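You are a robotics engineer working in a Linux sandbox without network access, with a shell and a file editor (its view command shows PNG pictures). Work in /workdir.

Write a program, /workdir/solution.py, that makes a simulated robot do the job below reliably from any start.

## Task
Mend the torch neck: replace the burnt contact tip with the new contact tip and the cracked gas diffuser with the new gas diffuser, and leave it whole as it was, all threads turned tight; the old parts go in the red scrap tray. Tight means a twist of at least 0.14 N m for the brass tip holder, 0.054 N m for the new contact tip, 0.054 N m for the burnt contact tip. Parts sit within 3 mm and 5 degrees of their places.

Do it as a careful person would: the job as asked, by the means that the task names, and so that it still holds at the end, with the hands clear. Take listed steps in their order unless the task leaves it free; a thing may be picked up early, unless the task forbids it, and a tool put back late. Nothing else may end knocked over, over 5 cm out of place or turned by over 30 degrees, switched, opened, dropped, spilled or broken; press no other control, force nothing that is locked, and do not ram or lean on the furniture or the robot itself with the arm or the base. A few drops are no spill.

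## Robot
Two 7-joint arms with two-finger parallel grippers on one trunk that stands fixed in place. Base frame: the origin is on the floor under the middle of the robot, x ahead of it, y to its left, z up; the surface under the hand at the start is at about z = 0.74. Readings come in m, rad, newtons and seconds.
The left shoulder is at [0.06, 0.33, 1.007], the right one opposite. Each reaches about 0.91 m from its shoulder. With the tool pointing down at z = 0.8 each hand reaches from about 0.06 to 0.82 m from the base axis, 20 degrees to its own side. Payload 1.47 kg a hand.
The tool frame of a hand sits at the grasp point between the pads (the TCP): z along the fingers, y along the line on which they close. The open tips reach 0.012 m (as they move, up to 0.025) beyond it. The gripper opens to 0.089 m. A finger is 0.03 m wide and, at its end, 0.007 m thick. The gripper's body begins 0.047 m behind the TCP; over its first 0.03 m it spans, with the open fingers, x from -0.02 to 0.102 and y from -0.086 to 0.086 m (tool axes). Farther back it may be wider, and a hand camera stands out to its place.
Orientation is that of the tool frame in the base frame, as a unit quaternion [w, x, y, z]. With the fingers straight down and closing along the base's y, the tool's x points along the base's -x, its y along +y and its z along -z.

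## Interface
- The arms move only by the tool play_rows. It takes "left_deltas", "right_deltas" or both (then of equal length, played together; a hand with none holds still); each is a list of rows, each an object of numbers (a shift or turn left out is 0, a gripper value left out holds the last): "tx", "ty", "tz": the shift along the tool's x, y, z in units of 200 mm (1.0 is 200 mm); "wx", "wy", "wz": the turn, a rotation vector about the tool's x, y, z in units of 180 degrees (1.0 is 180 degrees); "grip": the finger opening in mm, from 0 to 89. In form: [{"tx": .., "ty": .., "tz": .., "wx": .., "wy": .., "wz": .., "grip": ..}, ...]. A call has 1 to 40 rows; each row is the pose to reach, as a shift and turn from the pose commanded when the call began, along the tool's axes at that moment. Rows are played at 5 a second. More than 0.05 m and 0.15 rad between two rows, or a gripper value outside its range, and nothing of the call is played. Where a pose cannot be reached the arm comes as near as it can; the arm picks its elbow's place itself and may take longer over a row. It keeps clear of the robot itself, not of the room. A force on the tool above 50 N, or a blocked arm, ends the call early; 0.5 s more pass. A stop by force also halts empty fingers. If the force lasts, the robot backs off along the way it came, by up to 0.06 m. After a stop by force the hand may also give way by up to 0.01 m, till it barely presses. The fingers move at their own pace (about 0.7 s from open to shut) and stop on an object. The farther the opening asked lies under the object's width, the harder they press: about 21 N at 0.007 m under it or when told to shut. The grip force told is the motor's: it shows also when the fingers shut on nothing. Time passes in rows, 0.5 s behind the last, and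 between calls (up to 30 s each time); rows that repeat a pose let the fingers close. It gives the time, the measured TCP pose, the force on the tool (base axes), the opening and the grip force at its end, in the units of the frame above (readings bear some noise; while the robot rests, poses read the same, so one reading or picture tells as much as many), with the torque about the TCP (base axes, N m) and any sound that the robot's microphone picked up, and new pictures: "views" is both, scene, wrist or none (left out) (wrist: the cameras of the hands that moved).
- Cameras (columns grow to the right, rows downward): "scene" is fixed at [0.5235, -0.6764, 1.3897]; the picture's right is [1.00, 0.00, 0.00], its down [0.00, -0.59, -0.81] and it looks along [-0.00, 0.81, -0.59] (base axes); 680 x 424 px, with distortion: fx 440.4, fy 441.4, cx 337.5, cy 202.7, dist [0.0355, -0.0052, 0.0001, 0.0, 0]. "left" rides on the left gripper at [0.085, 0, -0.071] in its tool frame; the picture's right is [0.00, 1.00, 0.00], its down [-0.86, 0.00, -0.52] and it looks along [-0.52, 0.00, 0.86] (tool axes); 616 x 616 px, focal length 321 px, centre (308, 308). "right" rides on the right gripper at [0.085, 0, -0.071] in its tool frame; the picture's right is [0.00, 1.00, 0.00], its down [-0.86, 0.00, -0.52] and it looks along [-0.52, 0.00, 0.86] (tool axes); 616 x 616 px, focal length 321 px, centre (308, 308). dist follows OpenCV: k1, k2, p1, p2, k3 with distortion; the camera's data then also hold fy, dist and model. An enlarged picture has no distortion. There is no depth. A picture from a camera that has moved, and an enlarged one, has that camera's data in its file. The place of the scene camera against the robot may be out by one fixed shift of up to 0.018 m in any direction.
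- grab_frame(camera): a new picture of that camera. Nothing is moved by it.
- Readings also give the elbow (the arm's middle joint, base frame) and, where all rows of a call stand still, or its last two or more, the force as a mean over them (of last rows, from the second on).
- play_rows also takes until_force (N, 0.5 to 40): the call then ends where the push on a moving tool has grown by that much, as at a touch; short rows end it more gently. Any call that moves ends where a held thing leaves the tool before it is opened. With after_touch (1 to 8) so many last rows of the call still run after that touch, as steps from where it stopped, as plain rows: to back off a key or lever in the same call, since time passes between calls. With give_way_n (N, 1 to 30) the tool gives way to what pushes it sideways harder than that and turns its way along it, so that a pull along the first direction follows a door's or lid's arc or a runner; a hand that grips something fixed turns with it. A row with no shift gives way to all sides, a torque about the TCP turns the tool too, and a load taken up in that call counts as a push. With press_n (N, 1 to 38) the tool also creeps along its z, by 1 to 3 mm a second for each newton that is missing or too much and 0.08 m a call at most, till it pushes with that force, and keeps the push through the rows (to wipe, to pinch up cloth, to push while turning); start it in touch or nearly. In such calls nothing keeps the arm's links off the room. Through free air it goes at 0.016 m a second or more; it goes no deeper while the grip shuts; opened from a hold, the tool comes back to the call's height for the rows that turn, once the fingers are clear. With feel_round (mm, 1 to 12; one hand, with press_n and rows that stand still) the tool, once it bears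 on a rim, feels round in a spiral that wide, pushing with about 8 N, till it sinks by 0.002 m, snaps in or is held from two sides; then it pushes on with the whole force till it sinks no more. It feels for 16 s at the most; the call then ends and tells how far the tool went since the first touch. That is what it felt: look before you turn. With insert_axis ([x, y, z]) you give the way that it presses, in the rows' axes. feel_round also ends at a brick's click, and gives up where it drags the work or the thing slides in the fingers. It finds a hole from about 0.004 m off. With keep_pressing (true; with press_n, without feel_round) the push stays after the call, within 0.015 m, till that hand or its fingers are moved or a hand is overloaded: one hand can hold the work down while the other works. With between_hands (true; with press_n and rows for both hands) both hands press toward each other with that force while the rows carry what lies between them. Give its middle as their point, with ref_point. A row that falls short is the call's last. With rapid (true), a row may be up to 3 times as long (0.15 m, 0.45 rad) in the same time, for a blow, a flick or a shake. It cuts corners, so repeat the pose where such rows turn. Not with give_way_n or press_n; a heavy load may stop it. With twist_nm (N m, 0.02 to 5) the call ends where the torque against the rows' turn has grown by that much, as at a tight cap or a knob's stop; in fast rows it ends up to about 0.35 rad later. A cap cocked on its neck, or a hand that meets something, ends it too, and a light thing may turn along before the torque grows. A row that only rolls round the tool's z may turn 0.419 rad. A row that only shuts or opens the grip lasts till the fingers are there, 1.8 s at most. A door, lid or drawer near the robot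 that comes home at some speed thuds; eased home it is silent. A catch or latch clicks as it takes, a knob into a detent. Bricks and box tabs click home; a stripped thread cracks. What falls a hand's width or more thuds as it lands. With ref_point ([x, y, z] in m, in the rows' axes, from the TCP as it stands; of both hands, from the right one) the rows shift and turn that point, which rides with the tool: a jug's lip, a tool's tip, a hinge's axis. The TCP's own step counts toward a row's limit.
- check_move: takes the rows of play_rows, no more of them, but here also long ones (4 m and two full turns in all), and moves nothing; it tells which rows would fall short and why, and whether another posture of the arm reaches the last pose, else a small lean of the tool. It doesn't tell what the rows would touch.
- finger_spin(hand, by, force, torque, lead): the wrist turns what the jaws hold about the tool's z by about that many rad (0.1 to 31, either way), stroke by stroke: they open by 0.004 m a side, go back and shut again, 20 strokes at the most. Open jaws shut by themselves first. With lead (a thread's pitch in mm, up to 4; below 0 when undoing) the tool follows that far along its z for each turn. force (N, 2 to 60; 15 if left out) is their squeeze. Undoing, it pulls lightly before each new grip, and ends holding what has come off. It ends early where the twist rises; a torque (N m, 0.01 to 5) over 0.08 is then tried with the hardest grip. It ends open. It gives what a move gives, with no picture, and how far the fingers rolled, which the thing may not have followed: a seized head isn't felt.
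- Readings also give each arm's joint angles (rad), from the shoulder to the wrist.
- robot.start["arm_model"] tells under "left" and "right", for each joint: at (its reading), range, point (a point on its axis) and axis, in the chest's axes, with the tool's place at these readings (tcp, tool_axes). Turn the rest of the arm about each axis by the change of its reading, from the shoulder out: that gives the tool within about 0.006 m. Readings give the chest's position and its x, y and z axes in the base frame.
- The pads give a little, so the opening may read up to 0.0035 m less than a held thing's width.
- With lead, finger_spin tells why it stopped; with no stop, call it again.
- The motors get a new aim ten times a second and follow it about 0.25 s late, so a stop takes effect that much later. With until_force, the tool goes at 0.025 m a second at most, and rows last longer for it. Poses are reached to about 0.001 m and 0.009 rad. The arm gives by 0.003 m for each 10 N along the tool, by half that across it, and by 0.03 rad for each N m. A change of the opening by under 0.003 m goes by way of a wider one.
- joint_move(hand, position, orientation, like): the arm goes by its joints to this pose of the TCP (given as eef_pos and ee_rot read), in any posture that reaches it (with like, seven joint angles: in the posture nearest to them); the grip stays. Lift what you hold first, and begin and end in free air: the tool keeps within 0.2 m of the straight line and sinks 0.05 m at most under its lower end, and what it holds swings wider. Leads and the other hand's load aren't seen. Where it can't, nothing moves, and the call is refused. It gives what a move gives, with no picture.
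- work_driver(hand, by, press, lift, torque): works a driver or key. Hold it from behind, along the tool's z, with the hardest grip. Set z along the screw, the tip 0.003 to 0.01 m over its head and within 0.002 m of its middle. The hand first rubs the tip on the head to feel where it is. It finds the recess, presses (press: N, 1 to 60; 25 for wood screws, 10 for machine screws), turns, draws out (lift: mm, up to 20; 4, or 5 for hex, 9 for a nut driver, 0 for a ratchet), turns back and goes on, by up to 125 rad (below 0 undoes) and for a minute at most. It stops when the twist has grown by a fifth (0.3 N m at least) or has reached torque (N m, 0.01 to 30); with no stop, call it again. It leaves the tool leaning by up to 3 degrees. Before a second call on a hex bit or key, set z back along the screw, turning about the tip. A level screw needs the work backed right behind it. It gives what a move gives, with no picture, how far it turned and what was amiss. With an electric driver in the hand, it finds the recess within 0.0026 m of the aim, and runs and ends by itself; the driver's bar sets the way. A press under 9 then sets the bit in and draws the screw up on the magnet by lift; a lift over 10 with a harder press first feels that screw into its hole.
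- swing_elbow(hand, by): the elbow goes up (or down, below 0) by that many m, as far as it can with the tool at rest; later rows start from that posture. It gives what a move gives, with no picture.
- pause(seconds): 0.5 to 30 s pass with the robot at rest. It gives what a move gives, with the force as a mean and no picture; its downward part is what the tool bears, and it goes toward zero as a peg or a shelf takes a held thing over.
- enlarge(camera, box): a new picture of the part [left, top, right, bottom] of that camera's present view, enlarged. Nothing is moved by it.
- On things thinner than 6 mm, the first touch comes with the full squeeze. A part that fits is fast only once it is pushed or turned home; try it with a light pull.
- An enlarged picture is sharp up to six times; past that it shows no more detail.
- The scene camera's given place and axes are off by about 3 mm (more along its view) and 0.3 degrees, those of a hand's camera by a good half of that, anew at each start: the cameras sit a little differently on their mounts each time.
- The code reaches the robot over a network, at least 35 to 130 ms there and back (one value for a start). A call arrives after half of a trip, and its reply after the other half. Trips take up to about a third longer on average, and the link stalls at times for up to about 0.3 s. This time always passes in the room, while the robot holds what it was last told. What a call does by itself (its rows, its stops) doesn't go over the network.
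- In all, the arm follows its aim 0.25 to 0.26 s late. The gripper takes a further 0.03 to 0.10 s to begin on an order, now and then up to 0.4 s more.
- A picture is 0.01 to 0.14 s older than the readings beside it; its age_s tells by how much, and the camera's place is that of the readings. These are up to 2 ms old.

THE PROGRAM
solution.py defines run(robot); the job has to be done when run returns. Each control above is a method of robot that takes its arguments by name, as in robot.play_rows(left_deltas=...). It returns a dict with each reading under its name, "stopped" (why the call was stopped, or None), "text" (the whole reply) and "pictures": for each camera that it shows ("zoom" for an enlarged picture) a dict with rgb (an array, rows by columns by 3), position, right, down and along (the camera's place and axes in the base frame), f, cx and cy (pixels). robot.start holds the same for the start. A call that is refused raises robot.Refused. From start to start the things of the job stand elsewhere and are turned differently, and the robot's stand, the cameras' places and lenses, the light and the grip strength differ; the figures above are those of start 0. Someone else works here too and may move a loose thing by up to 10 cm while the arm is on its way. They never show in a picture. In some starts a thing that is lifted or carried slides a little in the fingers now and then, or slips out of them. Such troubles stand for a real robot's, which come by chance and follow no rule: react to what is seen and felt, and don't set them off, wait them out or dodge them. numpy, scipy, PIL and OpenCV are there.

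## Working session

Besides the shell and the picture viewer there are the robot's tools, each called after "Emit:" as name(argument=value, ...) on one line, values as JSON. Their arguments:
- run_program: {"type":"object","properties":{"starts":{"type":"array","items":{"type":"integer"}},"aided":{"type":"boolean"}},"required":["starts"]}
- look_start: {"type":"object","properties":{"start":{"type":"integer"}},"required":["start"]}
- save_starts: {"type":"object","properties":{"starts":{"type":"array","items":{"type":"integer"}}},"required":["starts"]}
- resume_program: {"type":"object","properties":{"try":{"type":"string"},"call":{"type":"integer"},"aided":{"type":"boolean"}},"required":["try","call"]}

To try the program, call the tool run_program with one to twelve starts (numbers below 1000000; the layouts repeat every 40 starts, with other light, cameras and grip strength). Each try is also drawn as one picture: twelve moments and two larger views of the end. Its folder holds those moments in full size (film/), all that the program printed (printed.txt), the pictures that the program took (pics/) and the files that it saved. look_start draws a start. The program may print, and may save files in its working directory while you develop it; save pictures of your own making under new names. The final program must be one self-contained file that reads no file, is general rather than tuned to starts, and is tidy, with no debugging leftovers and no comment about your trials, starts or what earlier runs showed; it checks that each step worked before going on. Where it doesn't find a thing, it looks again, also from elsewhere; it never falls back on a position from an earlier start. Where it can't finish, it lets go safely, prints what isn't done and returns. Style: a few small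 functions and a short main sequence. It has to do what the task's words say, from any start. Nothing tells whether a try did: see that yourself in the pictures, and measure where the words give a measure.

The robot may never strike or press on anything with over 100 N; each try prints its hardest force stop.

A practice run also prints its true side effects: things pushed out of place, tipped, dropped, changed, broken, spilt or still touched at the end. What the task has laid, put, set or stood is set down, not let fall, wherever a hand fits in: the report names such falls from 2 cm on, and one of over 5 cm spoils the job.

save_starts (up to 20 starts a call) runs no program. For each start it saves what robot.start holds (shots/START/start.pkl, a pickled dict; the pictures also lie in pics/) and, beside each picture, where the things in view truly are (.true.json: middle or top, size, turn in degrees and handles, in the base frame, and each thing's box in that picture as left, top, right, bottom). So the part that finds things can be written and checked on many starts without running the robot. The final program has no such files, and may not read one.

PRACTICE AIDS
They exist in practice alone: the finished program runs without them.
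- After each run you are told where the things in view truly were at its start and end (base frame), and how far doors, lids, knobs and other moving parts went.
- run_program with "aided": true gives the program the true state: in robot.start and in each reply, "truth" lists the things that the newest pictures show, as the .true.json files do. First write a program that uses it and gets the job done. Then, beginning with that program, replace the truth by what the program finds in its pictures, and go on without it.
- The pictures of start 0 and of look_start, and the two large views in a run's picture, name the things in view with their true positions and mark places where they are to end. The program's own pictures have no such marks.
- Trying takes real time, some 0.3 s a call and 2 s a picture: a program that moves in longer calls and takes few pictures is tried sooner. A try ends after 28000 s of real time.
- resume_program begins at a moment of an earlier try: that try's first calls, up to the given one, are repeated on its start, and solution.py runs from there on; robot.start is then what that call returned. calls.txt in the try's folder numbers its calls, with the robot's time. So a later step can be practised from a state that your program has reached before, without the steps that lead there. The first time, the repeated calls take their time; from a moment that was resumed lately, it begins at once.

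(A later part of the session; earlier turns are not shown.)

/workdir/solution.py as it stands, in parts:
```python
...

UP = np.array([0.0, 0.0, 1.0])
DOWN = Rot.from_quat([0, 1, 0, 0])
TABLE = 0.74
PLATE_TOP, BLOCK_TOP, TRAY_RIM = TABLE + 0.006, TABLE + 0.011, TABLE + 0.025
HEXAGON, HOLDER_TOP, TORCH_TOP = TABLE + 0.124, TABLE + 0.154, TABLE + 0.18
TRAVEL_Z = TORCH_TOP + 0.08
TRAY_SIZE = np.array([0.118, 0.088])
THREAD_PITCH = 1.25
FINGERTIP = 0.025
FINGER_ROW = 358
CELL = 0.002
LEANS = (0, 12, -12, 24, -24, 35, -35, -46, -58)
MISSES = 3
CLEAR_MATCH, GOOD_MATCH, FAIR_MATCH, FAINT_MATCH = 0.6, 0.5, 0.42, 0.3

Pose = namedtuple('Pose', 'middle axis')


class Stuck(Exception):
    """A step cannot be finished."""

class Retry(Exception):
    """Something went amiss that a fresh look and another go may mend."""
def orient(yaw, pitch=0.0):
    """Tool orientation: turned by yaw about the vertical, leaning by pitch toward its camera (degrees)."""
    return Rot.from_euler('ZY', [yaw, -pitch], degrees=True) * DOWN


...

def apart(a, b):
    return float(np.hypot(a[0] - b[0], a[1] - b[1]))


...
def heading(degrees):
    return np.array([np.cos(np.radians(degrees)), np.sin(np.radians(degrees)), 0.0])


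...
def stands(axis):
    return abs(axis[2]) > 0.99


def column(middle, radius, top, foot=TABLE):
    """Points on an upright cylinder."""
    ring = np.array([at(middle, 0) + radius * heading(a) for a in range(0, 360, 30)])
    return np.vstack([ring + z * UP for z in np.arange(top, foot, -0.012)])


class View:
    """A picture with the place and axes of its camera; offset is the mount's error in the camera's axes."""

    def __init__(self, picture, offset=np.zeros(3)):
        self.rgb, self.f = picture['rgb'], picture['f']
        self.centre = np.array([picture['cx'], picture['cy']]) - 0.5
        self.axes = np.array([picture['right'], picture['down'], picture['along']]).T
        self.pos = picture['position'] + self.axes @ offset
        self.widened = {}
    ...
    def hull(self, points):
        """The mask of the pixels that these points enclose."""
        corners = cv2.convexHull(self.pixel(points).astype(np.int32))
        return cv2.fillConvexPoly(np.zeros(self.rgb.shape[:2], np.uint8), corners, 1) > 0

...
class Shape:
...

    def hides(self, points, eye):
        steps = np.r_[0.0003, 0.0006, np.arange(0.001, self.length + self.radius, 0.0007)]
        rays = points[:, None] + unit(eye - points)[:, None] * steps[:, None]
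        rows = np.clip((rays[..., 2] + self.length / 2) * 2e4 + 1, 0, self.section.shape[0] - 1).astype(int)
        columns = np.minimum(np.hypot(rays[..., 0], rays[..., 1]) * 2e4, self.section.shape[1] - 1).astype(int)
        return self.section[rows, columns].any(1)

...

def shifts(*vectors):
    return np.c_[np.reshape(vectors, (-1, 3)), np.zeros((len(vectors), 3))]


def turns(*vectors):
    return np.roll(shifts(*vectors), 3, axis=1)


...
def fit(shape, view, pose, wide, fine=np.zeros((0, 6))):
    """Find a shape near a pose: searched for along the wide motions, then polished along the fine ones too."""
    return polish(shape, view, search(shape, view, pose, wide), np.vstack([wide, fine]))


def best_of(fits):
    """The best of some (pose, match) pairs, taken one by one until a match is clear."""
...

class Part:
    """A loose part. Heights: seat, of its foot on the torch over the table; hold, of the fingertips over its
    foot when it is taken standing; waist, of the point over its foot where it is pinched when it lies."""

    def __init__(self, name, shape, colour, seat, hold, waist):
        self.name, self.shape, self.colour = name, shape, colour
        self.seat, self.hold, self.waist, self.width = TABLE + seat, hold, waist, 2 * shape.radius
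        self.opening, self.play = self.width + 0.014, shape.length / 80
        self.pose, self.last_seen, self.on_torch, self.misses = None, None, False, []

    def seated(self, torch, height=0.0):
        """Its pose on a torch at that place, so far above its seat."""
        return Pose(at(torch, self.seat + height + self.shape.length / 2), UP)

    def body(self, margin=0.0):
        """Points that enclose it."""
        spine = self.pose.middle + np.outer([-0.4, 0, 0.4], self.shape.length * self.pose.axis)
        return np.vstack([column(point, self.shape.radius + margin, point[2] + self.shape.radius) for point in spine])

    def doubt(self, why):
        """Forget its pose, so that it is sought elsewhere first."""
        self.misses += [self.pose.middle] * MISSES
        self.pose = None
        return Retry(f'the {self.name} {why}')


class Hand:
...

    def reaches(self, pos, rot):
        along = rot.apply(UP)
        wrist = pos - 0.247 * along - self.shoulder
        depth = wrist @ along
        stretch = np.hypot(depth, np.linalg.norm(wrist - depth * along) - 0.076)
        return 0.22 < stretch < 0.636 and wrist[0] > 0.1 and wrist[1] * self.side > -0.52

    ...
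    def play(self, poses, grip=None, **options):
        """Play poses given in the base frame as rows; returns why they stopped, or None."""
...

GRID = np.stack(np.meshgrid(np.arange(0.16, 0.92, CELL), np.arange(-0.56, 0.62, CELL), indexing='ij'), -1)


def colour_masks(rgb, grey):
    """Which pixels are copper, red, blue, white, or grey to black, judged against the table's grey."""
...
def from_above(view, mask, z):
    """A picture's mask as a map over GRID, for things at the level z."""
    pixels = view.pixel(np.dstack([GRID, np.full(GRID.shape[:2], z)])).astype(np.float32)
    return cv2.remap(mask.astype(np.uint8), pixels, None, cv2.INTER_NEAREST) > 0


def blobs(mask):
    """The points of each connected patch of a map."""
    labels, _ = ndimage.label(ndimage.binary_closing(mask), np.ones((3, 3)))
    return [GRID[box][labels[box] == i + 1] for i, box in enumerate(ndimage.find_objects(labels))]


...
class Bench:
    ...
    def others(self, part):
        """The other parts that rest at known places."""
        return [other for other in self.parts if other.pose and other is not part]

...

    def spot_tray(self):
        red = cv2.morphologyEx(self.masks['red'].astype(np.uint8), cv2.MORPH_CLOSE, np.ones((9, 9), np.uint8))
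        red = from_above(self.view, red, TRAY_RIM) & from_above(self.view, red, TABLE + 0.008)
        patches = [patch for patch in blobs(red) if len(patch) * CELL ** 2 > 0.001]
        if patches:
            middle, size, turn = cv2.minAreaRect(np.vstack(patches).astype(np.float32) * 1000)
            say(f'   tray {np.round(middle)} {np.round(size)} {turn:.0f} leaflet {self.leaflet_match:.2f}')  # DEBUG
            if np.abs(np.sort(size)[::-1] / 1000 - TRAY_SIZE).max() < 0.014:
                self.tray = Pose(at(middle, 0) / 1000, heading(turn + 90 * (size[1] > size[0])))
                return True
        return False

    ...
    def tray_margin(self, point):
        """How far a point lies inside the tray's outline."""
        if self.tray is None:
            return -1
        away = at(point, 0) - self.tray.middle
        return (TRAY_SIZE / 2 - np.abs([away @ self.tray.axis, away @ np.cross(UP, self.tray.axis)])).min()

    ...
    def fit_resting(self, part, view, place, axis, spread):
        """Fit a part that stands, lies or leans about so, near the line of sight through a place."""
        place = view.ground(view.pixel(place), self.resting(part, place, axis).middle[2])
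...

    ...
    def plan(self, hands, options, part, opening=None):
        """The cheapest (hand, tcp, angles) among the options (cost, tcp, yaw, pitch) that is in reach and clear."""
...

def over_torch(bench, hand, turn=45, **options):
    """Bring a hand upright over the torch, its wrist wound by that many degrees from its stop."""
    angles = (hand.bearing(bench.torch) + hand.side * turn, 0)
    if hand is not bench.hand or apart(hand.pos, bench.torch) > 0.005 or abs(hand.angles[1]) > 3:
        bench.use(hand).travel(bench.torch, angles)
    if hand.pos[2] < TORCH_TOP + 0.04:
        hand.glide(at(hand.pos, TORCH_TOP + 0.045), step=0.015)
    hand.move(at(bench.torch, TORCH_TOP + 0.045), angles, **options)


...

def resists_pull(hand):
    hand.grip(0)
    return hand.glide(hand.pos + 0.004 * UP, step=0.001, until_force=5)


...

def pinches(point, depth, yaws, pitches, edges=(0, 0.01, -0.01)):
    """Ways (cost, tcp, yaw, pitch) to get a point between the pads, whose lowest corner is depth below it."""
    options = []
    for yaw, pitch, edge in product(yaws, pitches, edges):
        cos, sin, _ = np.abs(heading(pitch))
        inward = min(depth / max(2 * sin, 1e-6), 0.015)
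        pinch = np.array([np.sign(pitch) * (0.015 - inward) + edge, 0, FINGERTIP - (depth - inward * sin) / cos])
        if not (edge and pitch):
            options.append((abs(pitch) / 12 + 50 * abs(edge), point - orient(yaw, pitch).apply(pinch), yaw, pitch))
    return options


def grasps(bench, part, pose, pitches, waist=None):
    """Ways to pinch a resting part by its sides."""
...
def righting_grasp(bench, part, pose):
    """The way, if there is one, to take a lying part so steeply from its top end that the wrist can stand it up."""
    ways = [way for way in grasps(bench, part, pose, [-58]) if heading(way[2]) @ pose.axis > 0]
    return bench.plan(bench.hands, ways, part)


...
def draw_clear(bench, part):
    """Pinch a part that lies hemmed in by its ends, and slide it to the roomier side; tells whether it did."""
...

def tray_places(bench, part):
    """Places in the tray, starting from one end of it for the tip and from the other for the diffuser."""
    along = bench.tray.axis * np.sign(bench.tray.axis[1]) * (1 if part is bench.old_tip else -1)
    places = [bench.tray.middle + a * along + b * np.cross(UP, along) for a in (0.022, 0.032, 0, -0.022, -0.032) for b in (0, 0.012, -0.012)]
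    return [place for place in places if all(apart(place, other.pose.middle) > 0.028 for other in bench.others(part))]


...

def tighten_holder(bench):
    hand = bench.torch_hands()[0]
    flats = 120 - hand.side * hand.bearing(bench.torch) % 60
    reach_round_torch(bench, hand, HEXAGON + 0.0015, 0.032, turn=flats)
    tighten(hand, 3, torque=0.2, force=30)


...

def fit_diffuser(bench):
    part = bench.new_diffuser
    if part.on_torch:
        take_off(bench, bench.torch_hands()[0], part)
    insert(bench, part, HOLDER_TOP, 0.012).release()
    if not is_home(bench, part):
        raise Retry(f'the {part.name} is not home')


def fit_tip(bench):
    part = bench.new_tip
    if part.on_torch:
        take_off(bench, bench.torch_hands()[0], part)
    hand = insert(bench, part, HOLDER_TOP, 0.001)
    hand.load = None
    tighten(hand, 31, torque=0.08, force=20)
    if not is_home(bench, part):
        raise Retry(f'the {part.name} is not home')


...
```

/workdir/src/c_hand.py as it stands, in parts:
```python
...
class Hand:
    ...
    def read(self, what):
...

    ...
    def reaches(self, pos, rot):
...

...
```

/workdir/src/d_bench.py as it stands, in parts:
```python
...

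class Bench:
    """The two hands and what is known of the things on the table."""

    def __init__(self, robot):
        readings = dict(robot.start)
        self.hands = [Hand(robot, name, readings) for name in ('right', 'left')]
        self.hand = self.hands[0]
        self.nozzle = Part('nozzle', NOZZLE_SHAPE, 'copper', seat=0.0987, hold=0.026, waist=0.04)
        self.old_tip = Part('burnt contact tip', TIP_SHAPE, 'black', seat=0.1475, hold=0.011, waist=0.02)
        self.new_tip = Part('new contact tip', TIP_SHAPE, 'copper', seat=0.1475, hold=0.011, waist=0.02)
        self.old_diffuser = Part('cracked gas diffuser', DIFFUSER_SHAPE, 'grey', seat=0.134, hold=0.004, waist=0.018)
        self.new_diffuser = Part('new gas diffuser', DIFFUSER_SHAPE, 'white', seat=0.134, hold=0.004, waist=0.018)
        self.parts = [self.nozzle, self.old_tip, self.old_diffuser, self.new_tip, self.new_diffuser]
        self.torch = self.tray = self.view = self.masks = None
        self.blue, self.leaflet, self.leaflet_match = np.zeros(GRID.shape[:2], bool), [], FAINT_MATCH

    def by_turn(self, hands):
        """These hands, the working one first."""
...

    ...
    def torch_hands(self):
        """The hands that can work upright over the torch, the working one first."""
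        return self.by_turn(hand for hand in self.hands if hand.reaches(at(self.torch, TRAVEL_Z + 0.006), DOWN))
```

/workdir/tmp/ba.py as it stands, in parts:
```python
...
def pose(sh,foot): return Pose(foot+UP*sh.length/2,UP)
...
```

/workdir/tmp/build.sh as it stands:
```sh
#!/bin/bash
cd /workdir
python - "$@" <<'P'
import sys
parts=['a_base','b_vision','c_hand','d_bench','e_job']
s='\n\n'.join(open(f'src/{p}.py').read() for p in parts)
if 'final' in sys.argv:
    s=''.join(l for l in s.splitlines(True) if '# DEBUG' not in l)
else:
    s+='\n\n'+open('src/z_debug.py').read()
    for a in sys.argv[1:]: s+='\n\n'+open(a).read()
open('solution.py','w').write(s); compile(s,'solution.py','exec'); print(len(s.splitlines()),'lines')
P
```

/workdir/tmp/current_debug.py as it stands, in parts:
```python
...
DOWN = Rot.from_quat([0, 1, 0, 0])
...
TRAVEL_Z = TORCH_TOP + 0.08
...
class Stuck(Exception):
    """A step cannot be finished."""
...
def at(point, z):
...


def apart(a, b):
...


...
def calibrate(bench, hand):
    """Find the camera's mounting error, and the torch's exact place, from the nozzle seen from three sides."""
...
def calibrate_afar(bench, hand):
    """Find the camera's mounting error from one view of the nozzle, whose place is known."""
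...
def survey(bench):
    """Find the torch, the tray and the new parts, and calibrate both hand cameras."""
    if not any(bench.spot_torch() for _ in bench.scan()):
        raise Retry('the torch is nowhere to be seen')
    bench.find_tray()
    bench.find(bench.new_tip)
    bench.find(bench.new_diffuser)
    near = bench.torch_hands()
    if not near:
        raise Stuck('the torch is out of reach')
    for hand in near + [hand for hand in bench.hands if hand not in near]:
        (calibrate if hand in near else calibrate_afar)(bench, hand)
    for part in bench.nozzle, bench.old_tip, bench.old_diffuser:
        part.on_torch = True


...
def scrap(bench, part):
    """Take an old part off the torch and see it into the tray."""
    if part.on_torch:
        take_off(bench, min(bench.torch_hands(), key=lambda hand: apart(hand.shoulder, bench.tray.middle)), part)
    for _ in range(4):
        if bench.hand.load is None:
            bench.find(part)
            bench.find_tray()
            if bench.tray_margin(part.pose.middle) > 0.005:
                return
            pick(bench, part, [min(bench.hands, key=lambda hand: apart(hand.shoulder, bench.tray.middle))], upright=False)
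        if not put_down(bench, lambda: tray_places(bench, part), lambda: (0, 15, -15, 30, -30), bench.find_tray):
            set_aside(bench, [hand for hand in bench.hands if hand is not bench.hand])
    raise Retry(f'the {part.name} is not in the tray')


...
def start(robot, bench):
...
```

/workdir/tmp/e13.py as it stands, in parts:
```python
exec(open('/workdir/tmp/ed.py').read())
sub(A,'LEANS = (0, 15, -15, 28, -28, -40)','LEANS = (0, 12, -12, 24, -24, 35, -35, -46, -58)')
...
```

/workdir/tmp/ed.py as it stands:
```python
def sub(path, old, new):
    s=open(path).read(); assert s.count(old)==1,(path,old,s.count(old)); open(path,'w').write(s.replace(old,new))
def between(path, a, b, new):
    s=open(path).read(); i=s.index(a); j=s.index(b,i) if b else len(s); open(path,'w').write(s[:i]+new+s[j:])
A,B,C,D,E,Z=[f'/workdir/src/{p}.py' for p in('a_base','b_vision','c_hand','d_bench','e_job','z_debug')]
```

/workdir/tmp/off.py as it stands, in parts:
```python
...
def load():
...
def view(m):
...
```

Emit:
run_program(starts=[142,144,145,146,147,148,149,150,151,152,153,154])

```text
start 142: the program ran to its end; ended at 625 s after 304 calls; force stops 0; side effects: none; picture: runs/032_start142/film.png
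truly, at the start (base frame, m): new gas diffuser middle [0.562, 0.266, 0.749], turned -6.0 degrees; new contact tip middle [0.544, 0.019, 0.756], turned 70.0 degrees; copper nozzle middle [0.645, 0.05, 0.879], turned -90.0 degrees; burnt contact tip middle [0.645, 0.05, 0.904], turned -90.0 degrees; neck scrap tray top [0.639, -0.108, 0.744], turned -113.0 degrees
truly, at the end (base frame, m): brown insulator middle [0.645, 0.05, 0.86], turned -90.0 degrees; new gas diffuser middle [0.645, 0.05, 0.883], turned -102.0 degrees; brass tip holder middle [0.645, 0.05, 0.879], turned -106.0 degrees; new contact tip middle [0.645, 0.05, 0.904], turned 74.0 degrees; copper nozzle middle [0.645, 0.05, 0.879], turned -93.0 degrees; burnt contact tip middle [0.64, -0.078, 0.75], turned -156.0 degrees; cracked gas diffuser middle [0.63, -0.123, 0.753], turned -1.0 degrees; neck scrap tray top [0.64, -0.108, 0.744], turned -113.0 degrees
t 625.2 calls 304

start 144: the program ran to its end; ended at 616 s after 300 calls; force stops 0; side effects: none; picture: runs/032_start144/film.png
truly, at the start (base frame, m): new gas diffuser middle [0.592, -0.006, 0.749], turned 29.0 degrees; new contact tip middle [0.644, 0.225, 0.756], turned 159.0 degrees; copper nozzle middle [0.545, 0.1, 0.879], turned -90.0 degrees; burnt contact tip middle [0.545, 0.1, 0.904], turned -90.0 degrees; neck scrap tray top [0.515, -0.121, 0.744], turned -76.0 degrees; red scrap tray middle [0.515, -0.121, 0.752], turned -76.0 degrees
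truly, at the end (base frame, m): brown insulator middle [0.545, 0.1, 0.86], turned -90.0 degrees; new gas diffuser middle [0.545, 0.1, 0.883], turned 117.0 degrees; brass tip holder middle [0.545, 0.1, 0.879], turned -103.0 degrees; new contact tip middle [0.545, 0.1, 0.904], turned 119.0 degrees; copper nozzle middle [0.545, 0.1, 0.879], turned -90.0 degrees; burnt contact tip middle [0.509, -0.099, 0.76], turned -162.0 degrees; cracked gas diffuser middle [0.521, -0.142, 0.753], turned -162.0 degrees; neck scrap tray top [0.515, -0.121, 0.744], turned -76.0 degrees
t 615.7 calls 300

start 145: the program ran to its end; ended at 596 s after 266 calls; force stops 0; side effects: none; picture: runs/032_start145/film.png
truly, at the start (base frame, m): new gas diffuser middle [0.489, 0.006, 0.749], turned -101.0 degrees; new contact tip middle [0.624, 0.22, 0.756], turned -153.0 degrees; copper nozzle middle [0.545, 0.0, 0.879], turned -90.0 degrees; burnt contact tip middle [0.545, 0.0, 0.904], turned -90.0 degrees; neck scrap tray top [0.487, -0.17, 0.744], turned -76.0 degrees
truly, at the end (base frame, m): brown insulator middle [0.545, 0.0, 0.86], turned -90.0 degrees; new gas diffuser middle [0.545, 0.0, 0.883], turned -98.0 degrees; brass tip holder middle [0.545, 0.0, 0.879], turned -104.0 degrees; new contact tip middle [0.545, 0.0, 0.904], turned -172.0 degrees; copper nozzle middle [0.545, 0.0, 0.879], turned -90.0 degrees; burnt contact tip middle [0.482, -0.149, 0.76], turned -164.0 degrees; cracked gas diffuser middle [0.492, -0.191, 0.753], turned -155.0 degrees; neck scrap tray top [0.487, -0.17, 0.744], turned -76.0 degrees; red scrap tray middle [0.487, -0.17, 0.752], turned -76.0 degrees
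t 595.6 calls 266
101 SLID s=0.74 cracked gas diffuser by [-0.7 -0.2  4.5] 1.4 deg

start 146: the program ran to its end; ended at 613 s after 297 calls; force stops 0; side effects: none; picture: runs/032_start146/film.png
truly, at the start (base frame, m): new gas diffuser middle [0.498, 0.314, 0.749], turned 18.0 degrees; new contact tip middle [0.508, 0.25, 0.756], turned 77.0 degrees; copper nozzle middle [0.645, 0.05, 0.879], turned -90.0 degrees; burnt contact tip middle [0.645, 0.05, 0.904], turned -90.0 degrees; neck scrap tray top [0.546, -0.026, 0.744], turned -83.0 degrees
truly, at the end (base frame, m): new contact tip middle [0.645, 0.05, 0.904], turned 58.0 degrees; copper nozzle middle [0.645, 0.05, 0.879], turned -92.0 degrees; burnt contact tip middle [0.545, -0.004, 0.76], turned -22.0 degrees; cracked gas diffuser middle [0.548, -0.049, 0.753], turned -19.0 degrees; neck scrap tray top [0.546, -0.026, 0.744], turned -83.0 degrees
t 612.7 calls 297

start 147: the program ran to its end; ended at 620 s after 286 calls; force stops 0; side effects: none; picture: runs/032_start147/film.png
truly, at the start (base frame, m): new gas diffuser middle [0.559, 0.203, 0.749], turned -129.0 degrees; new contact tip middle [0.5, -0.202, 0.756], turned -114.0 degrees; copper nozzle middle [0.545, -0.1, 0.879], turned -90.0 degrees; burnt contact tip middle [0.545, -0.1, 0.904], turned -90.0 degrees; neck scrap tray top [0.532, -0.314, 0.744], turned -118.0 degrees
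truly, at the end (base frame, m): new gas diffuser middle [0.545, -0.1, 0.883], turned 174.0 degrees; new contact tip middle [0.545, -0.1, 0.904], turned -69.0 degrees; copper nozzle middle [0.545, -0.1, 0.879], turned -91.0 degrees; burnt contact tip middle [0.543, -0.294, 0.76], turned 171.0 degrees; cracked gas diffuser middle [0.522, -0.335, 0.753], turned 165.0 degrees; neck scrap tray top [0.532, -0.314, 0.744], turned -118.0 degrees; red scrap tray middle [0.532, -0.314, 0.752], turned -118.0 degrees
t 620.0 calls 286

start 148: the program ran to its end; ended at 588 s after 261 calls; force stops 0; side effects: none; picture: runs/032_start148/film.png
truly, at the start (base frame, m): new gas diffuser middle [0.544, 0.104, 0.749], turned -94.0 degrees; new contact tip middle [0.547, -0.002, 0.756], turned -6.0 degrees; copper nozzle middle [0.645, 0.1, 0.879], turned -90.0 degrees; burnt contact tip middle [0.645, 0.1, 0.904], turned -90.0 degrees; neck scrap tray top [0.642, -0.044, 0.744], turned -110.0 degrees
truly, at the end (base frame, m): brown insulator middle [0.645, 0.1, 0.86], turned -90.0 degrees; new gas diffuser middle [0.645, 0.1, 0.883], turned -160.0 degrees; brass tip holder middle [0.645, 0.1, 0.879], turned -105.0 degrees; new contact tip middle [0.645, 0.1, 0.904], turned -13.0 degrees; copper nozzle middle [0.645, 0.1, 0.879], turned -89.0 degrees; burnt contact tip middle [0.645, -0.015, 0.75], turned -173.0 degrees; cracked gas diffuser middle [0.633, -0.066, 0.753], turned -30.0 degrees; neck scrap tray top [0.643, -0.044, 0.744], turned -110.0 degrees
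t 588.4 calls 261

start 149: the program ran to its end; ended at 569 s after 235 calls; force stops 0; side effects: none; picture: runs/032_start149/film.png
truly, at the start (base frame, m): new gas diffuser middle [0.521, 0.268, 0.749], turned -26.0 degrees; new contact tip middle [0.477, 0.025, 0.756], turned -28.0 degrees; copper nozzle middle [0.545, 0.05, 0.879], turned -90.0 degrees; burnt contact tip middle [0.545, 0.05, 0.904], turned -90.0 degrees; neck scrap tray top [0.562, -0.155, 0.744], turned -95.0 degrees; red scrap tray middle [0.562, -0.155, 0.752], turned -95.0 degrees
truly, at the end (base frame, m): brown insulator middle [0.545, 0.05, 0.86], turned -90.0 degrees; new gas diffuser middle [0.545, 0.05, 0.883], turned -73.0 degrees; brass tip holder middle [0.545, 0.05, 0.879], turned -106.0 degrees; new contact tip middle [0.545, 0.05, 0.904], turned -178.0 degrees; copper nozzle middle [0.545, 0.05, 0.879], turned -91.0 degrees; burnt contact tip middle [0.564, -0.132, 0.76], turned 166.0 degrees; cracked gas diffuser middle [0.561, -0.177, 0.753], turned -174.0 degrees; neck scrap tray top [0.562, -0.155, 0.744], turned -95.0 degrees
t 569.0 calls 235

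start 150: the program ran to its end; ended at 619 s after 300 calls; force stops 0; side effects: none; picture: runs/032_start150/film.png
truly, at the start (base frame, m): new gas diffuser middle [0.696, 0.12, 0.749], turned 27.0 degrees; new contact tip middle [0.603, 0.098, 0.756], turned 39.0 degrees; copper nozzle middle [0.595, 0.0, 0.879], turned -90.0 degrees; burnt contact tip middle [0.595, 0.0, 0.904], turned -90.0 degrees; neck scrap tray top [0.498, -0.093, 0.744], turned -82.0 degrees; red scrap tray middle [0.498, -0.093, 0.752], turned -82.0 degrees
truly, at the end (base frame, m): brown insulator middle [0.595, 0.0, 0.86], turned -90.0 degrees; new gas diffuser middle [0.595, 0.001, 0.883], turned 12.0 degrees; brass tip holder middle [0.595, 0.0, 0.879], turned -104.0 degrees; new contact tip middle [0.595, 0.0, 0.904], turned -67.0 degrees; copper nozzle middle [0.595, 0.0, 0.879], turned -94.0 degrees; burnt contact tip middle [0.497, -0.07, 0.76], turned -176.0 degrees; cracked gas diffuser middle [0.501, -0.114, 0.753], turned -155.0 degrees; neck scrap tray top [0.498, -0.093, 0.744], turned -82.0 degrees
t 619.3 calls 300

start 151: the program ran to its end; ended at 578 s after 278 calls; force stops 0; side effects: none; picture: runs/032_start151/film.png
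truly, at the start (base frame, m): new gas diffuser middle [0.525, -0.104, 0.749], turned -132.0 degrees; new contact tip middle [0.4, -0.023, 0.756], turned 119.0 degrees; copper nozzle middle [0.595, -0.05, 0.879], turned -90.0 degrees; burnt contact tip middle [0.595, -0.05, 0.904], turned -90.0 degrees; neck scrap tray top [0.581, -0.229, 0.744], turned -54.0 degrees
truly, at the end (base frame, m): brown insulator middle [0.595, -0.05, 0.86], turned -90.0 degrees; new gas diffuser middle [0.595, -0.05, 0.883], turned -148.0 degrees; brass tip holder middle [0.595, -0.05, 0.879], turned -104.0 degrees; new contact tip middle [0.595, -0.05, 0.904], turned 116.0 degrees; copper nozzle middle [0.595, -0.05, 0.879], turned -87.0 degrees; burnt contact tip middle [0.567, -0.21, 0.76], turned -148.0 degrees; cracked gas diffuser middle [0.593, -0.245, 0.753], turned -131.0 degrees; neck scrap tray top [0.581, -0.229, 0.744], turned -54.0 degrees; red scrap tray middle [0.581, -0.229, 0.752], turned -54.0 degrees
t 578.0 calls 278

start 152: the program ran to its end; ended at 638 s after 301 calls; force stops 0; side effects: none; picture: runs/032_start152/film.png
truly, at the start (base frame, m): new gas diffuser middle [0.619, 0.081, 0.749], turned -34.0 degrees; new contact tip middle [0.609, -0.152, 0.756], turned -148.0 degrees; copper nozzle middle [0.545, -0.05, 0.879], turned -90.0 degrees; burnt contact tip middle [0.545, -0.05, 0.904], turned -90.0 degrees; neck scrap tray top [0.542, -0.267, 0.744], turned -72.0 degrees; red scrap tray middle [0.542, -0.267, 0.752], turned -72.0 degrees
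truly, at the end (base frame, m): new gas diffuser middle [0.545, -0.05, 0.883], turned -117.0 degrees; new contact tip middle [0.545, -0.05, 0.904], turned -131.0 degrees; copper nozzle middle [0.545, -0.05, 0.879], turned -97.0 degrees; burnt contact tip middle [0.534, -0.245, 0.76], turned -149.0 degrees; cracked gas diffuser middle [0.548, -0.288, 0.753], turned -150.0 degrees; neck scrap tray top [0.542, -0.267, 0.744], turned -72.0 degrees; red scrap tray middle [0.542, -0.267, 0.752], turned -72.0 degrees
t 638.0 calls 301
336 RETRY fit_diffuser: the new gas diffuser is no longer where it was

start 153: the program ran to its end; ended at 620 s after 286 calls; force stops 0; side effects: none; picture: runs/032_start153/film.png
truly, at the start (base frame, m): new gas diffuser middle [0.599, -0.113, 0.749], turned -103.0 degrees; new contact tip middle [0.544, 0.234, 0.756], turned 30.0 degrees; copper nozzle middle [0.645, -0.05, 0.879], turned -90.0 degrees; burnt contact tip middle [0.645, -0.05, 0.904], turned -90.0 degrees; neck scrap tray top [0.644, -0.256, 0.744], turned -68.0 degrees
truly, at the end (base frame, m): new contact tip middle [0.645, -0.05, 0.904], turned 69.0 degrees; copper nozzle middle [0.645, -0.05, 0.879], turned -87.0 degrees; burnt contact tip middle [0.636, -0.236, 0.76], turned -7.0 degrees; cracked gas diffuser middle [0.654, -0.276, 0.753], turned -130.0 degrees; neck scrap tray top [0.644, -0.256, 0.744], turned -68.0 degrees
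t 620.0 calls 286

start 154: the program ran to its end; ended at 595 s after 293 calls; force stops 0; side effects: none; picture: runs/032_start154/film.png
truly, at the start (base frame, m): new gas diffuser middle [0.619, 0.341, 0.749], turned -155.0 degrees; new contact tip middle [0.666, 0.104, 0.756], turned -34.0 degrees; copper nozzle middle [0.595, 0.0, 0.879], turned -90.0 degrees; burnt contact tip middle [0.595, 0.0, 0.904], turned -90.0 degrees; neck scrap tray top [0.48, -0.11, 0.744], turned 111.0 degrees; red scrap tray middle [0.48, -0.11, 0.752], turned 111.0 degrees
truly, at the end (base frame, m): brown insulator middle [0.595, 0.0, 0.86], turned -90.0 degrees; new gas diffuser middle [0.595, 0.0, 0.883], turned 167.0 degrees; brass tip holder middle [0.595, 0.0, 0.879], turned -105.0 degrees; new contact tip middle [0.595, 0.0, 0.904], turned -34.0 degrees; copper nozzle middle [0.595, 0.0, 0.879], turned -89.0 degrees; burnt contact tip middle [0.472, -0.09, 0.76], turned -164.0 degrees; cracked gas diffuser middle [0.486, -0.131, 0.753], turned -152.0 degrees; neck scrap tray top [0.48, -0.11, 0.744], turned 111.0 degrees
t 595.1 calls 293
320 RETRY fit_diffuser: the new gas diffuser is no longer where it was
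```

```bash
cd /workdir; ls shots | wc -l; python - <<'P'
import json,glob,pickle,numpy as np,collections
c=collections.Counter(); ch=[]; parts=[]
for d in sorted(glob.glob('shots/*'),key=lambda s:int(s.split('/')[1])):
    s=pickle.load(open(d+'/start.pkl','rb'))
    T={}
    for f in glob.glob(d+'/**/*.true.json',recursive=True):
        j=json.load(open(f)); 
        for t in (j if isinstance(j,list) else j['things']): T[t['name']]=t
    n=np.array(T['copper nozzle']['centre']); ch.append(s['chest position'])
    st=[]
    for h in ('left','right'):
        sh=np.array(s['chest position'])+s['arm_model'][h]['point'][0]
        w=np.r_[n[:2],1.006+0.247]-sh
        st.append(np.hypot(w[2],np.hypot(*w[:2])-0.076))
    c[(round(n[0],3),round(n[1],3),round(min(st),3))]+=1
    for k in ('new gas diffuser','new contact tip'):
        if k in T: parts.append(T[k]['centre'][:2])
for k in sorted(c): print(k,c[k])
print(np.min(ch,0),np.max(ch,0)); print(np.min(parts,0),np.max(parts,0))
m=s['arm_model']['left']; P=np.array(m['point']); print(P, m['tcp'])
P
```

```text
40
(np.float64(0.545), np.float64(-0.1), np.float64(0.522)) 4
(np.float64(0.545), np.float64(-0.1), np.float64(0.523)) 1
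(np.float64(0.545), np.float64(-0.05), np.float64(0.543)) 6
(np.float64(0.545), np.float64(0.0), np.float64(0.567)) 4
(np.float64(0.545), np.float64(0.05), np.float64(0.543)) 5
(np.float64(0.545), np.float64(0.1), np.float64(0.522)) 3
(np.float64(0.595), np.float64(-0.1), np.float64(0.563)) 2
(np.float64(0.595), np.float64(-0.05), np.float64(0.583)) 1
(np.float64(0.595), np.float64(0.0), np.float64(0.605)) 6
(np.float64(0.595), np.float64(0.1), np.float64(0.563)) 2
(np.float64(0.645), np.float64(-0.05), np.float64(0.623)) 2
(np.float64(0.645), np.float64(0.05), np.float64(0.623)) 3
(np.float64(0.645), np.float64(0.1), np.float64(0.605)) 1
[-2.0000e-04 -2.0000e-04  1.0068e+00] [3.0000e-04 2.0000e-04 1.0073e+00]
[ 0.367 -0.247] [0.697 0.393]
[[0.06   0.33   0.    ]
 [0.06   0.33   0.    ]
 [0.0093 0.461  0.2571]
 [0.0464 0.4314 0.2795]
 [0.3005 0.2155 0.3896]
 [0.3005 0.2155 0.3896]
 [0.3559 0.1634 0.2926]] [0.3559, 0.1634, 0.1428]
```

```bash
cd /workdir; python - <<'P'
exec(open('/workdir/tmp/ed.py').read())
# ---- torch hands fixed once
sub(D,'''        return self.by_turn(hand for hand in self.hands if hand.reaches(at(self.torch, TRAVEL_Z + 0.006), DOWN))''','''        return self.by_turn(self.able)''')
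sub(D,'''        """The hands that can work upright over the torch, the working one first."""''','''        """The hands that work upright over the torch, the working one first."""''')
sub(D,"self.torch = self.tray = self.view = self.masks = None","self.torch = self.tray = self.able = self.view = self.masks = None")
sub(E,'''    near = bench.torch_hands()
    if not near:
        raise Stuck('the torch is out of reach')
    for hand in near + [hand for hand in bench.hands if hand not in near]:
        (calibrate if hand in near else calibrate_afar)(bench, hand)
''','''    able = [hand for hand in bench.hands if hand.reaches(at(bench.torch, TRAVEL_Z + 0.006), DOWN)]
    bench.able = able or [nearest(bench.hands, bench.torch)]
    for hand in bench.torch_hands():
        calibrate(bench, hand)
    for hand in bench.hands:
        if hand not in bench.able:
            calibrate_afar(bench, hand)
''')
sub(E,"min(bench.torch_hands(), key=lambda hand: apart(hand.shoulder, bench.tray.middle))","nearest(bench.torch_hands(), bench.tray.middle)")
sub(E,"min(bench.hands, key=lambda hand: apart(hand.shoulder, bench.tray.middle))","nearest(bench.hands, bench.tray.middle)")
sub(D,'''class Bench:''','''def nearest(hands, point):
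    return min(hands, key=lambda hand: apart(hand.shoulder, point))


class Bench:''')
P
tmp/build.sh final; awk 'length>120{print FILENAME":"FNR": "length": "$0}' src/[a-e]*.py | grep -v DEBUG
```

```text
1207 lines
src/b_vision.py:56: 124:             self.widened[slack] = np.array([np.pad(cv2.blur(cv2.dilate(m, box), (slack | 1,) * 2), 1) for m in self.ridges])
src/b_vision.py:157: 126:         tried = pixels[every].astype(np.float32) + np.tensordot(grid.astype(np.float32), flow[:, every].astype(np.float32), 1)
src/c_hand.py:76: 125:         return np.array([yaw + 360 * np.round((wound - yaw) / 360), np.degrees(np.arctan2(along @ heading(yaw), -along[2]))])
src/c_hand.py:122: 122:             poses = [(here + s * (pos - here), self.rot if angles is None else orient(*(now + s * turn))) for s in shares]
src/c_hand.py:232: 127:         same = np.linalg.norm(np.array([x, z]) @ (pose.middle - expected.middle)) < 0.003 and pose.axis @ expected.axis > 0.999
src/d_bench.py:23: 132:     return {'copper': g > 0.33 and r > 1.4 * b, 'white': b > 0.63 and r < 1.5 * b, 'grey': b < 0.63, 'black': g < 0.37}[part.colour]
src/d_bench.py:53: 122:     return np.linalg.norm(np.maximum(np.maximum(boxes[:, 0] - points[:, None], points[:, None] - boxes[:, 1]), 0), axis=2)
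src/d_bench.py:142: 123:             for x, y, z, yaw in (0.49, 0.06, 1.15, 0), (0.5, 0.24, 1.13, 15), (0.34, 0.1, 1.15, 0), (0.56, 0.14, 1.07, 90):
src/d_bench.py:167: 125:         votes = ndimage.gaussian_filter(np.mean([from_above(self.view, self.masks['copper'], z) for z in levels], axis=0), 3)
src/d_bench.py:186: 122:         return fit(part.shape, view, Pose(place, axis), wide, shifts(UP * (0.003 if self.hand.torch is None else 0.0003)))
src/d_bench.py:195: 134:             leaning = best_of(self.fit_resting(part, view, pose.middle, axis, spread) for axis in tilted if 0.1 < abs(axis[2]) < 0.97)
src/d_bench.py:215: 122:         known = [column(self.torch, 0.015, TORCH_TOP, TABLE + 0.075)] + [other.body(0.002) for other in self.others(part)]
src/d_bench.py:217: 130:         places = [at(patch.mean(0), level) for patch in blobs(from_above(self.view, mask, level)) if 0.12 < len(patch) / area < 3]
src/e_job.py:145: 126:         way = bench.plan(hands, grasps(bench, part, part.pose, [32, -58] if upright and part.pose.axis[2] < 0 else [0]), part)
src/e_job.py:184: 121:             raise Retry(f'the {part.name} lay hemmed in') if draw_clear(bench, part) else part.doubt('cannot be grasped')
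src/e_job.py:214: 122:         if stands(pose.axis) or bench.tray_margin(place) > 0 or all(righting_grasp(bench, part, near) for near in nearby):
src/e_job.py:281: 141:     places = [bench.tray.middle + a * along + b * np.cross(UP, along) for a in (0.022, 0.032, 0, -0.022, -0.032) for b in (0, 0.012, -0.012)]
```

```bash
cd /workdir; python - <<'P'
exec(open('/workdir/tmp/ed.py').read())
# ---------------- a_base
between(A,"UP = np.array([0.0, 0.0, 1.0])","Pose = namedtuple",'''UP = np.array([0.0, 0.0, 1.0])
DOWN = Rot.from_quat([0, 1, 0, 0])  # the tool pointing straight down
TABLE = 0.74
PLATE_TOP, BLOCK_TOP, TRAY_RIM = TABLE + 0.006, TABLE + 0.011, TABLE + 0.025
HEXAGON, HOLDER_TOP, TORCH_TOP = TABLE + 0.124, TABLE + 0.154, TABLE + 0.18
TRAVEL_Z = TORCH_TOP + 0.08
TRAY_SIZE = np.array([0.118, 0.088])
THREAD_PITCH = 1.25  # mm
HOLDER_TORQUE, TIP_TORQUE = 0.2, 0.08  # N m, with a margin over what counts as tight
FINGERTIP = 0.025  # how far the shut fingers reach beyond the TCP
FINGER_ROW = 358  # a hand camera sees its own fingers below this row
LEANS = (0, 12, -12, 24, -24, 35, -35, -46, -58)  # pitches at which a lying part may be taken
STEEP = -58  # a lying part taken at this pitch stands upright a quarter turn on
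LOOKOUTS = ((0.49, 0.06, 1.15, 0), (0.5, 0.24, 1.13, 15), (0.34, 0.1, 1.15, 0), (0.56, 0.14, 1.07, 90))  # x, y, z, yaw
MISSES = 3  # vain looks at one place before it is passed over
CLEAR_MATCH, GOOD_MATCH, FAIR_MATCH, FAINT_MATCH = 0.6, 0.5, 0.42, 0.3  # how well an outline lies on edges
CELL = 0.002
GRID = np.stack(np.meshgrid(np.arange(0.16, 0.92, CELL), np.arange(-0.56, 0.62, CELL), indexing='ij'), -1)

''')
sub(A,'''def apart(a, b):
''','''def apart(a, b):
    """The level distance between two points."""
''')
sub(D,"""GRID = np.stack(np.meshgrid(np.arange(0.16, 0.92, CELL), np.arange(-0.56, 0.62, CELL), indexing='ij'), -1)


""","""# ---- The table: finding things and keeping clear of them ----

""")
# ---------------- b_vision
sub(B,"class View:","# ---- Seeing: fitting the outlines of turned parts to pictures ----\n\nclass View:")
sub(B,"""            self.widened[slack] = np.array([np.pad(cv2.blur(cv2.dilate(m, box), (slack | 1,) * 2), 1) for m in self.ridges])
""","""            widened = [cv2.blur(cv2.dilate(ridge, box), (slack | 1,) * 2) for ridge in self.ridges]
            self.widened[slack] = np.pad(widened, ((0, 0), (1, 1), (1, 1)))
""")
sub(B,"""        tried = pixels[every].astype(np.float32) + np.tensordot(grid.astype(np.float32), flow[:, every].astype(np.float32), 1)
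""","""        tried = np.float32(pixels[every]) + np.tensordot(np.float32(grid), np.float32(flow[:, every]), 1)
""")
sub(B,"""    def hides(self, points, eye):
""","""    def hides(self, points, eye):
        \"\"\"Which of these points the body hides from eye (all in its own frame).\"\"\"
""")
sub(B,"""def shifts(*vectors):
""","""def shifts(*vectors):
    \"\"\"Motions (shift, rotation vector) that only shift.\"\"\"
""")
sub(B,"""def turns(*vectors):
""","""def turns(*vectors):
    \"\"\"Motions that only turn.\"\"\"
""")
# ---------------- c_hand
sub(C,"class Part:","# ---- The parts and the hands ----\n\nclass Part:")
sub(C,"""        return np.array([yaw + 360 * np.round((wound - yaw) / 360), np.degrees(np.arctan2(along @ heading(yaw), -along[2]))])
""","""        pitch = np.degrees(np.arctan2(along @ heading(yaw), -along[2]))
        return np.array([yaw + 360 * np.round((wound - yaw) / 360), pitch])
""")
sub(C,"""            poses = [(here + s * (pos - here), self.rot if angles is None else orient(*(now + s * turn))) for s in shares]
            stopped = self.play(poses, **options)
""","""            rots = [self.rot if angles is None else orient(*(now + share * turn)) for share in shares]
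            stopped = self.play(zip(here + np.outer(shares, pos - here), rots), **options)
""")
sub(C,"""        same = np.linalg.norm(np.array([x, z]) @ (pose.middle - expected.middle)) < 0.003 and pose.axis @ expected.axis > 0.999
""","""        slid = np.linalg.norm(np.array([x, z]) @ (pose.middle - expected.middle))
        same = slid < 0.003 and pose.axis @ expected.axis > 0.999
""")
sub(C,"""    def reaches(self, pos, rot):
""","""    def reaches(self, pos, rot):
        \"\"\"Whether a tool pose leaves the arm neither stretched, nor folded, nor across the trunk.\"\"\"
""")
# ---------------- d_bench
sub(D,"""    return {'copper': g > 0.33 and r > 1.4 * b, 'white': b > 0.63 and r < 1.5 * b, 'grey': b < 0.63, 'black': g < 0.37}[part.colour]
""","""    tests = {'copper': g > 0.33 and r > 1.4 * b, 'white': b > 0.63 and r < 1.5 * b, 'grey': b < 0.63, 'black': g < 0.37}
    return tests[part.colour]
""")
sub(D,"""    return np.linalg.norm(np.maximum(np.maximum(boxes[:, 0] - points[:, None], points[:, None] - boxes[:, 1]), 0), axis=2)
""","""    return np.linalg.norm(points[:, None] - np.clip(points[:, None], boxes[:, 0], boxes[:, 1]), axis=2)
""")
sub(D,"in (0.49, 0.06, 1.15, 0), (0.5, 0.24, 1.13, 15), (0.34, 0.1, 1.15, 0), (0.56, 0.14, 1.07, 90):","in LOOKOUTS:")
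sub(D,"""        votes = ndimage.gaussian_filter(np.mean([from_above(self.view, self.masks['copper'], z) for z in levels], axis=0), 3)
""","""        maps = [from_above(self.view, self.masks['copper'], z) for z in levels]
        votes = ndimage.gaussian_filter(np.mean(maps, axis=0), 3)
""")
sub(D,"""        return fit(part.shape, view, Pose(place, axis), wide, shifts(UP * (0.003 if self.hand.torch is None else 0.0003)))
""","""        height_error = 0.003 if self.hand.torch is None else 0.0003
        return fit(part.shape, view, Pose(place, axis), wide, shifts(height_error * UP))
""")
sub(D,"""            leaning = best_of(self.fit_resting(part, view, pose.middle, axis, spread) for axis in tilted if 0.1 < abs(axis[2]) < 0.97)
""","""            tilted = [axis for axis in tilted if 0.1 < abs(axis[2]) < 0.97]
            leaning = best_of(self.fit_resting(part, view, pose.middle, axis, spread) for axis in tilted)
""")
sub(D,"""        known = [column(self.torch, 0.015, TORCH_TOP, TABLE + 0.075)] + [other.body(0.002) for other in self.others(part)]
        mask = self.masks[part.colour] & ~np.any([self.view.hull(points) for points in known + self.leaflet], axis=0)
        places = [at(patch.mean(0), level) for patch in blobs(from_above(self.view, mask, level)) if 0.12 < len(patch) / area < 3]
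""","""        known = [column(self.torch, 0.015, TORCH_TOP, TABLE + 0.075), *self.leaflet]
        known += [other.body(0.002) for other in self.others(part)]
        mask = self.masks[part.colour] & ~np.any([self.view.hull(points) for points in known], axis=0)
        patches = blobs(from_above(self.view, mask, level))
        places = [at(patch.mean(0), level) for patch in patches if 0.12 < len(patch) / area < 3]
""")
sub(D,"""    def spot_tray(self):
""","""    def spot_tray(self):
        \"\"\"Find the tray as a red oblong of its size in the latest picture.\"\"\"
""")
# ---------------- e_job
sub(E,"def over_torch(","# ---- Working at the torch ----\n\ndef over_torch(")
sub(E,"def pinches(","# ---- Taking parts from the table and setting them down ----\n\ndef pinches(")
sub(E,"def tray_places(","# ---- The steps of the job ----\n\ndef tray_places(")
sub(E,"grasps(bench, part, pose, [-58])","grasps(bench, part, pose, [STEEP])")
sub(E,"""        way = bench.plan(hands, grasps(bench, part, part.pose, [32, -58] if upright and part.pose.axis[2] < 0 else [0]), part)
""","""        pitches = (STEEP + 90, STEEP) if upright and part.pose.axis[2] < 0 else (0,)
        way = bench.plan(hands, grasps(bench, part, part.pose, pitches), part)
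""")
sub(E,"""            raise Retry(f'the {part.name} lay hemmed in') if draw_clear(bench, part) else part.doubt('cannot be grasped')
""","""            drawn = draw_clear(bench, part)
            raise Retry(f'the {part.name} lay hemmed in') if drawn else part.doubt('cannot be grasped')
""")
sub(E,"""        if stands(pose.axis) or bench.tray_margin(place) > 0 or all(righting_grasp(bench, part, near) for near in nearby):
""","""        settled = stands(pose.axis) or bench.tray_margin(place) > 0
        if settled or all(righting_grasp(bench, part, near) for near in nearby):
""")
sub(E,"""    places = [bench.tray.middle + a * along + b * np.cross(UP, along) for a in (0.022, 0.032, 0, -0.022, -0.032) for b in (0, 0.012, -0.012)]
""","""    steps = product((0.022, 0.032, 0, -0.022, -0.032), (0, 0.012, -0.012))
    places = [bench.tray.middle + a * along + b * np.cross(UP, along) for a, b in steps]
""")
sub(E,"torque=0.2,","torque=HOLDER_TORQUE,")
sub(E,"torque=0.08,","torque=TIP_TORQUE,")
sub(E,"def tighten_holder(bench):\n","def tighten_holder(bench):\n    \"\"\"Turn the brass holder tight by the flats of its hexagon.\"\"\"\n")
sub(E,"def fit_diffuser(bench):\n","def fit_diffuser(bench):\n    \"\"\"Slide the new diffuser over the holder.\"\"\"\n")
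sub(E,"def fit_tip(bench):\n","def fit_tip(bench):\n    \"\"\"Screw the new tip into the holder.\"\"\"\n")
sub(E,"def resists_pull(hand):\n","def resists_pull(hand):\n    \"\"\"Whether what is between the fingers holds against a light pull.\"\"\"\n")
P
tmp/build.sh final; awk 'length>120{print FILENAME":"FNR": "length": "$0}' solution.py; python -m pyflakes solution.py 2>&1 | head; sed -i 's/^SEED = .*/SEED = 2/' tmp/x5.py; tmp/build.sh tmp/x5.py
```

```text
1243 lines
python3.13: No module named pyflakes
1341 lines
```

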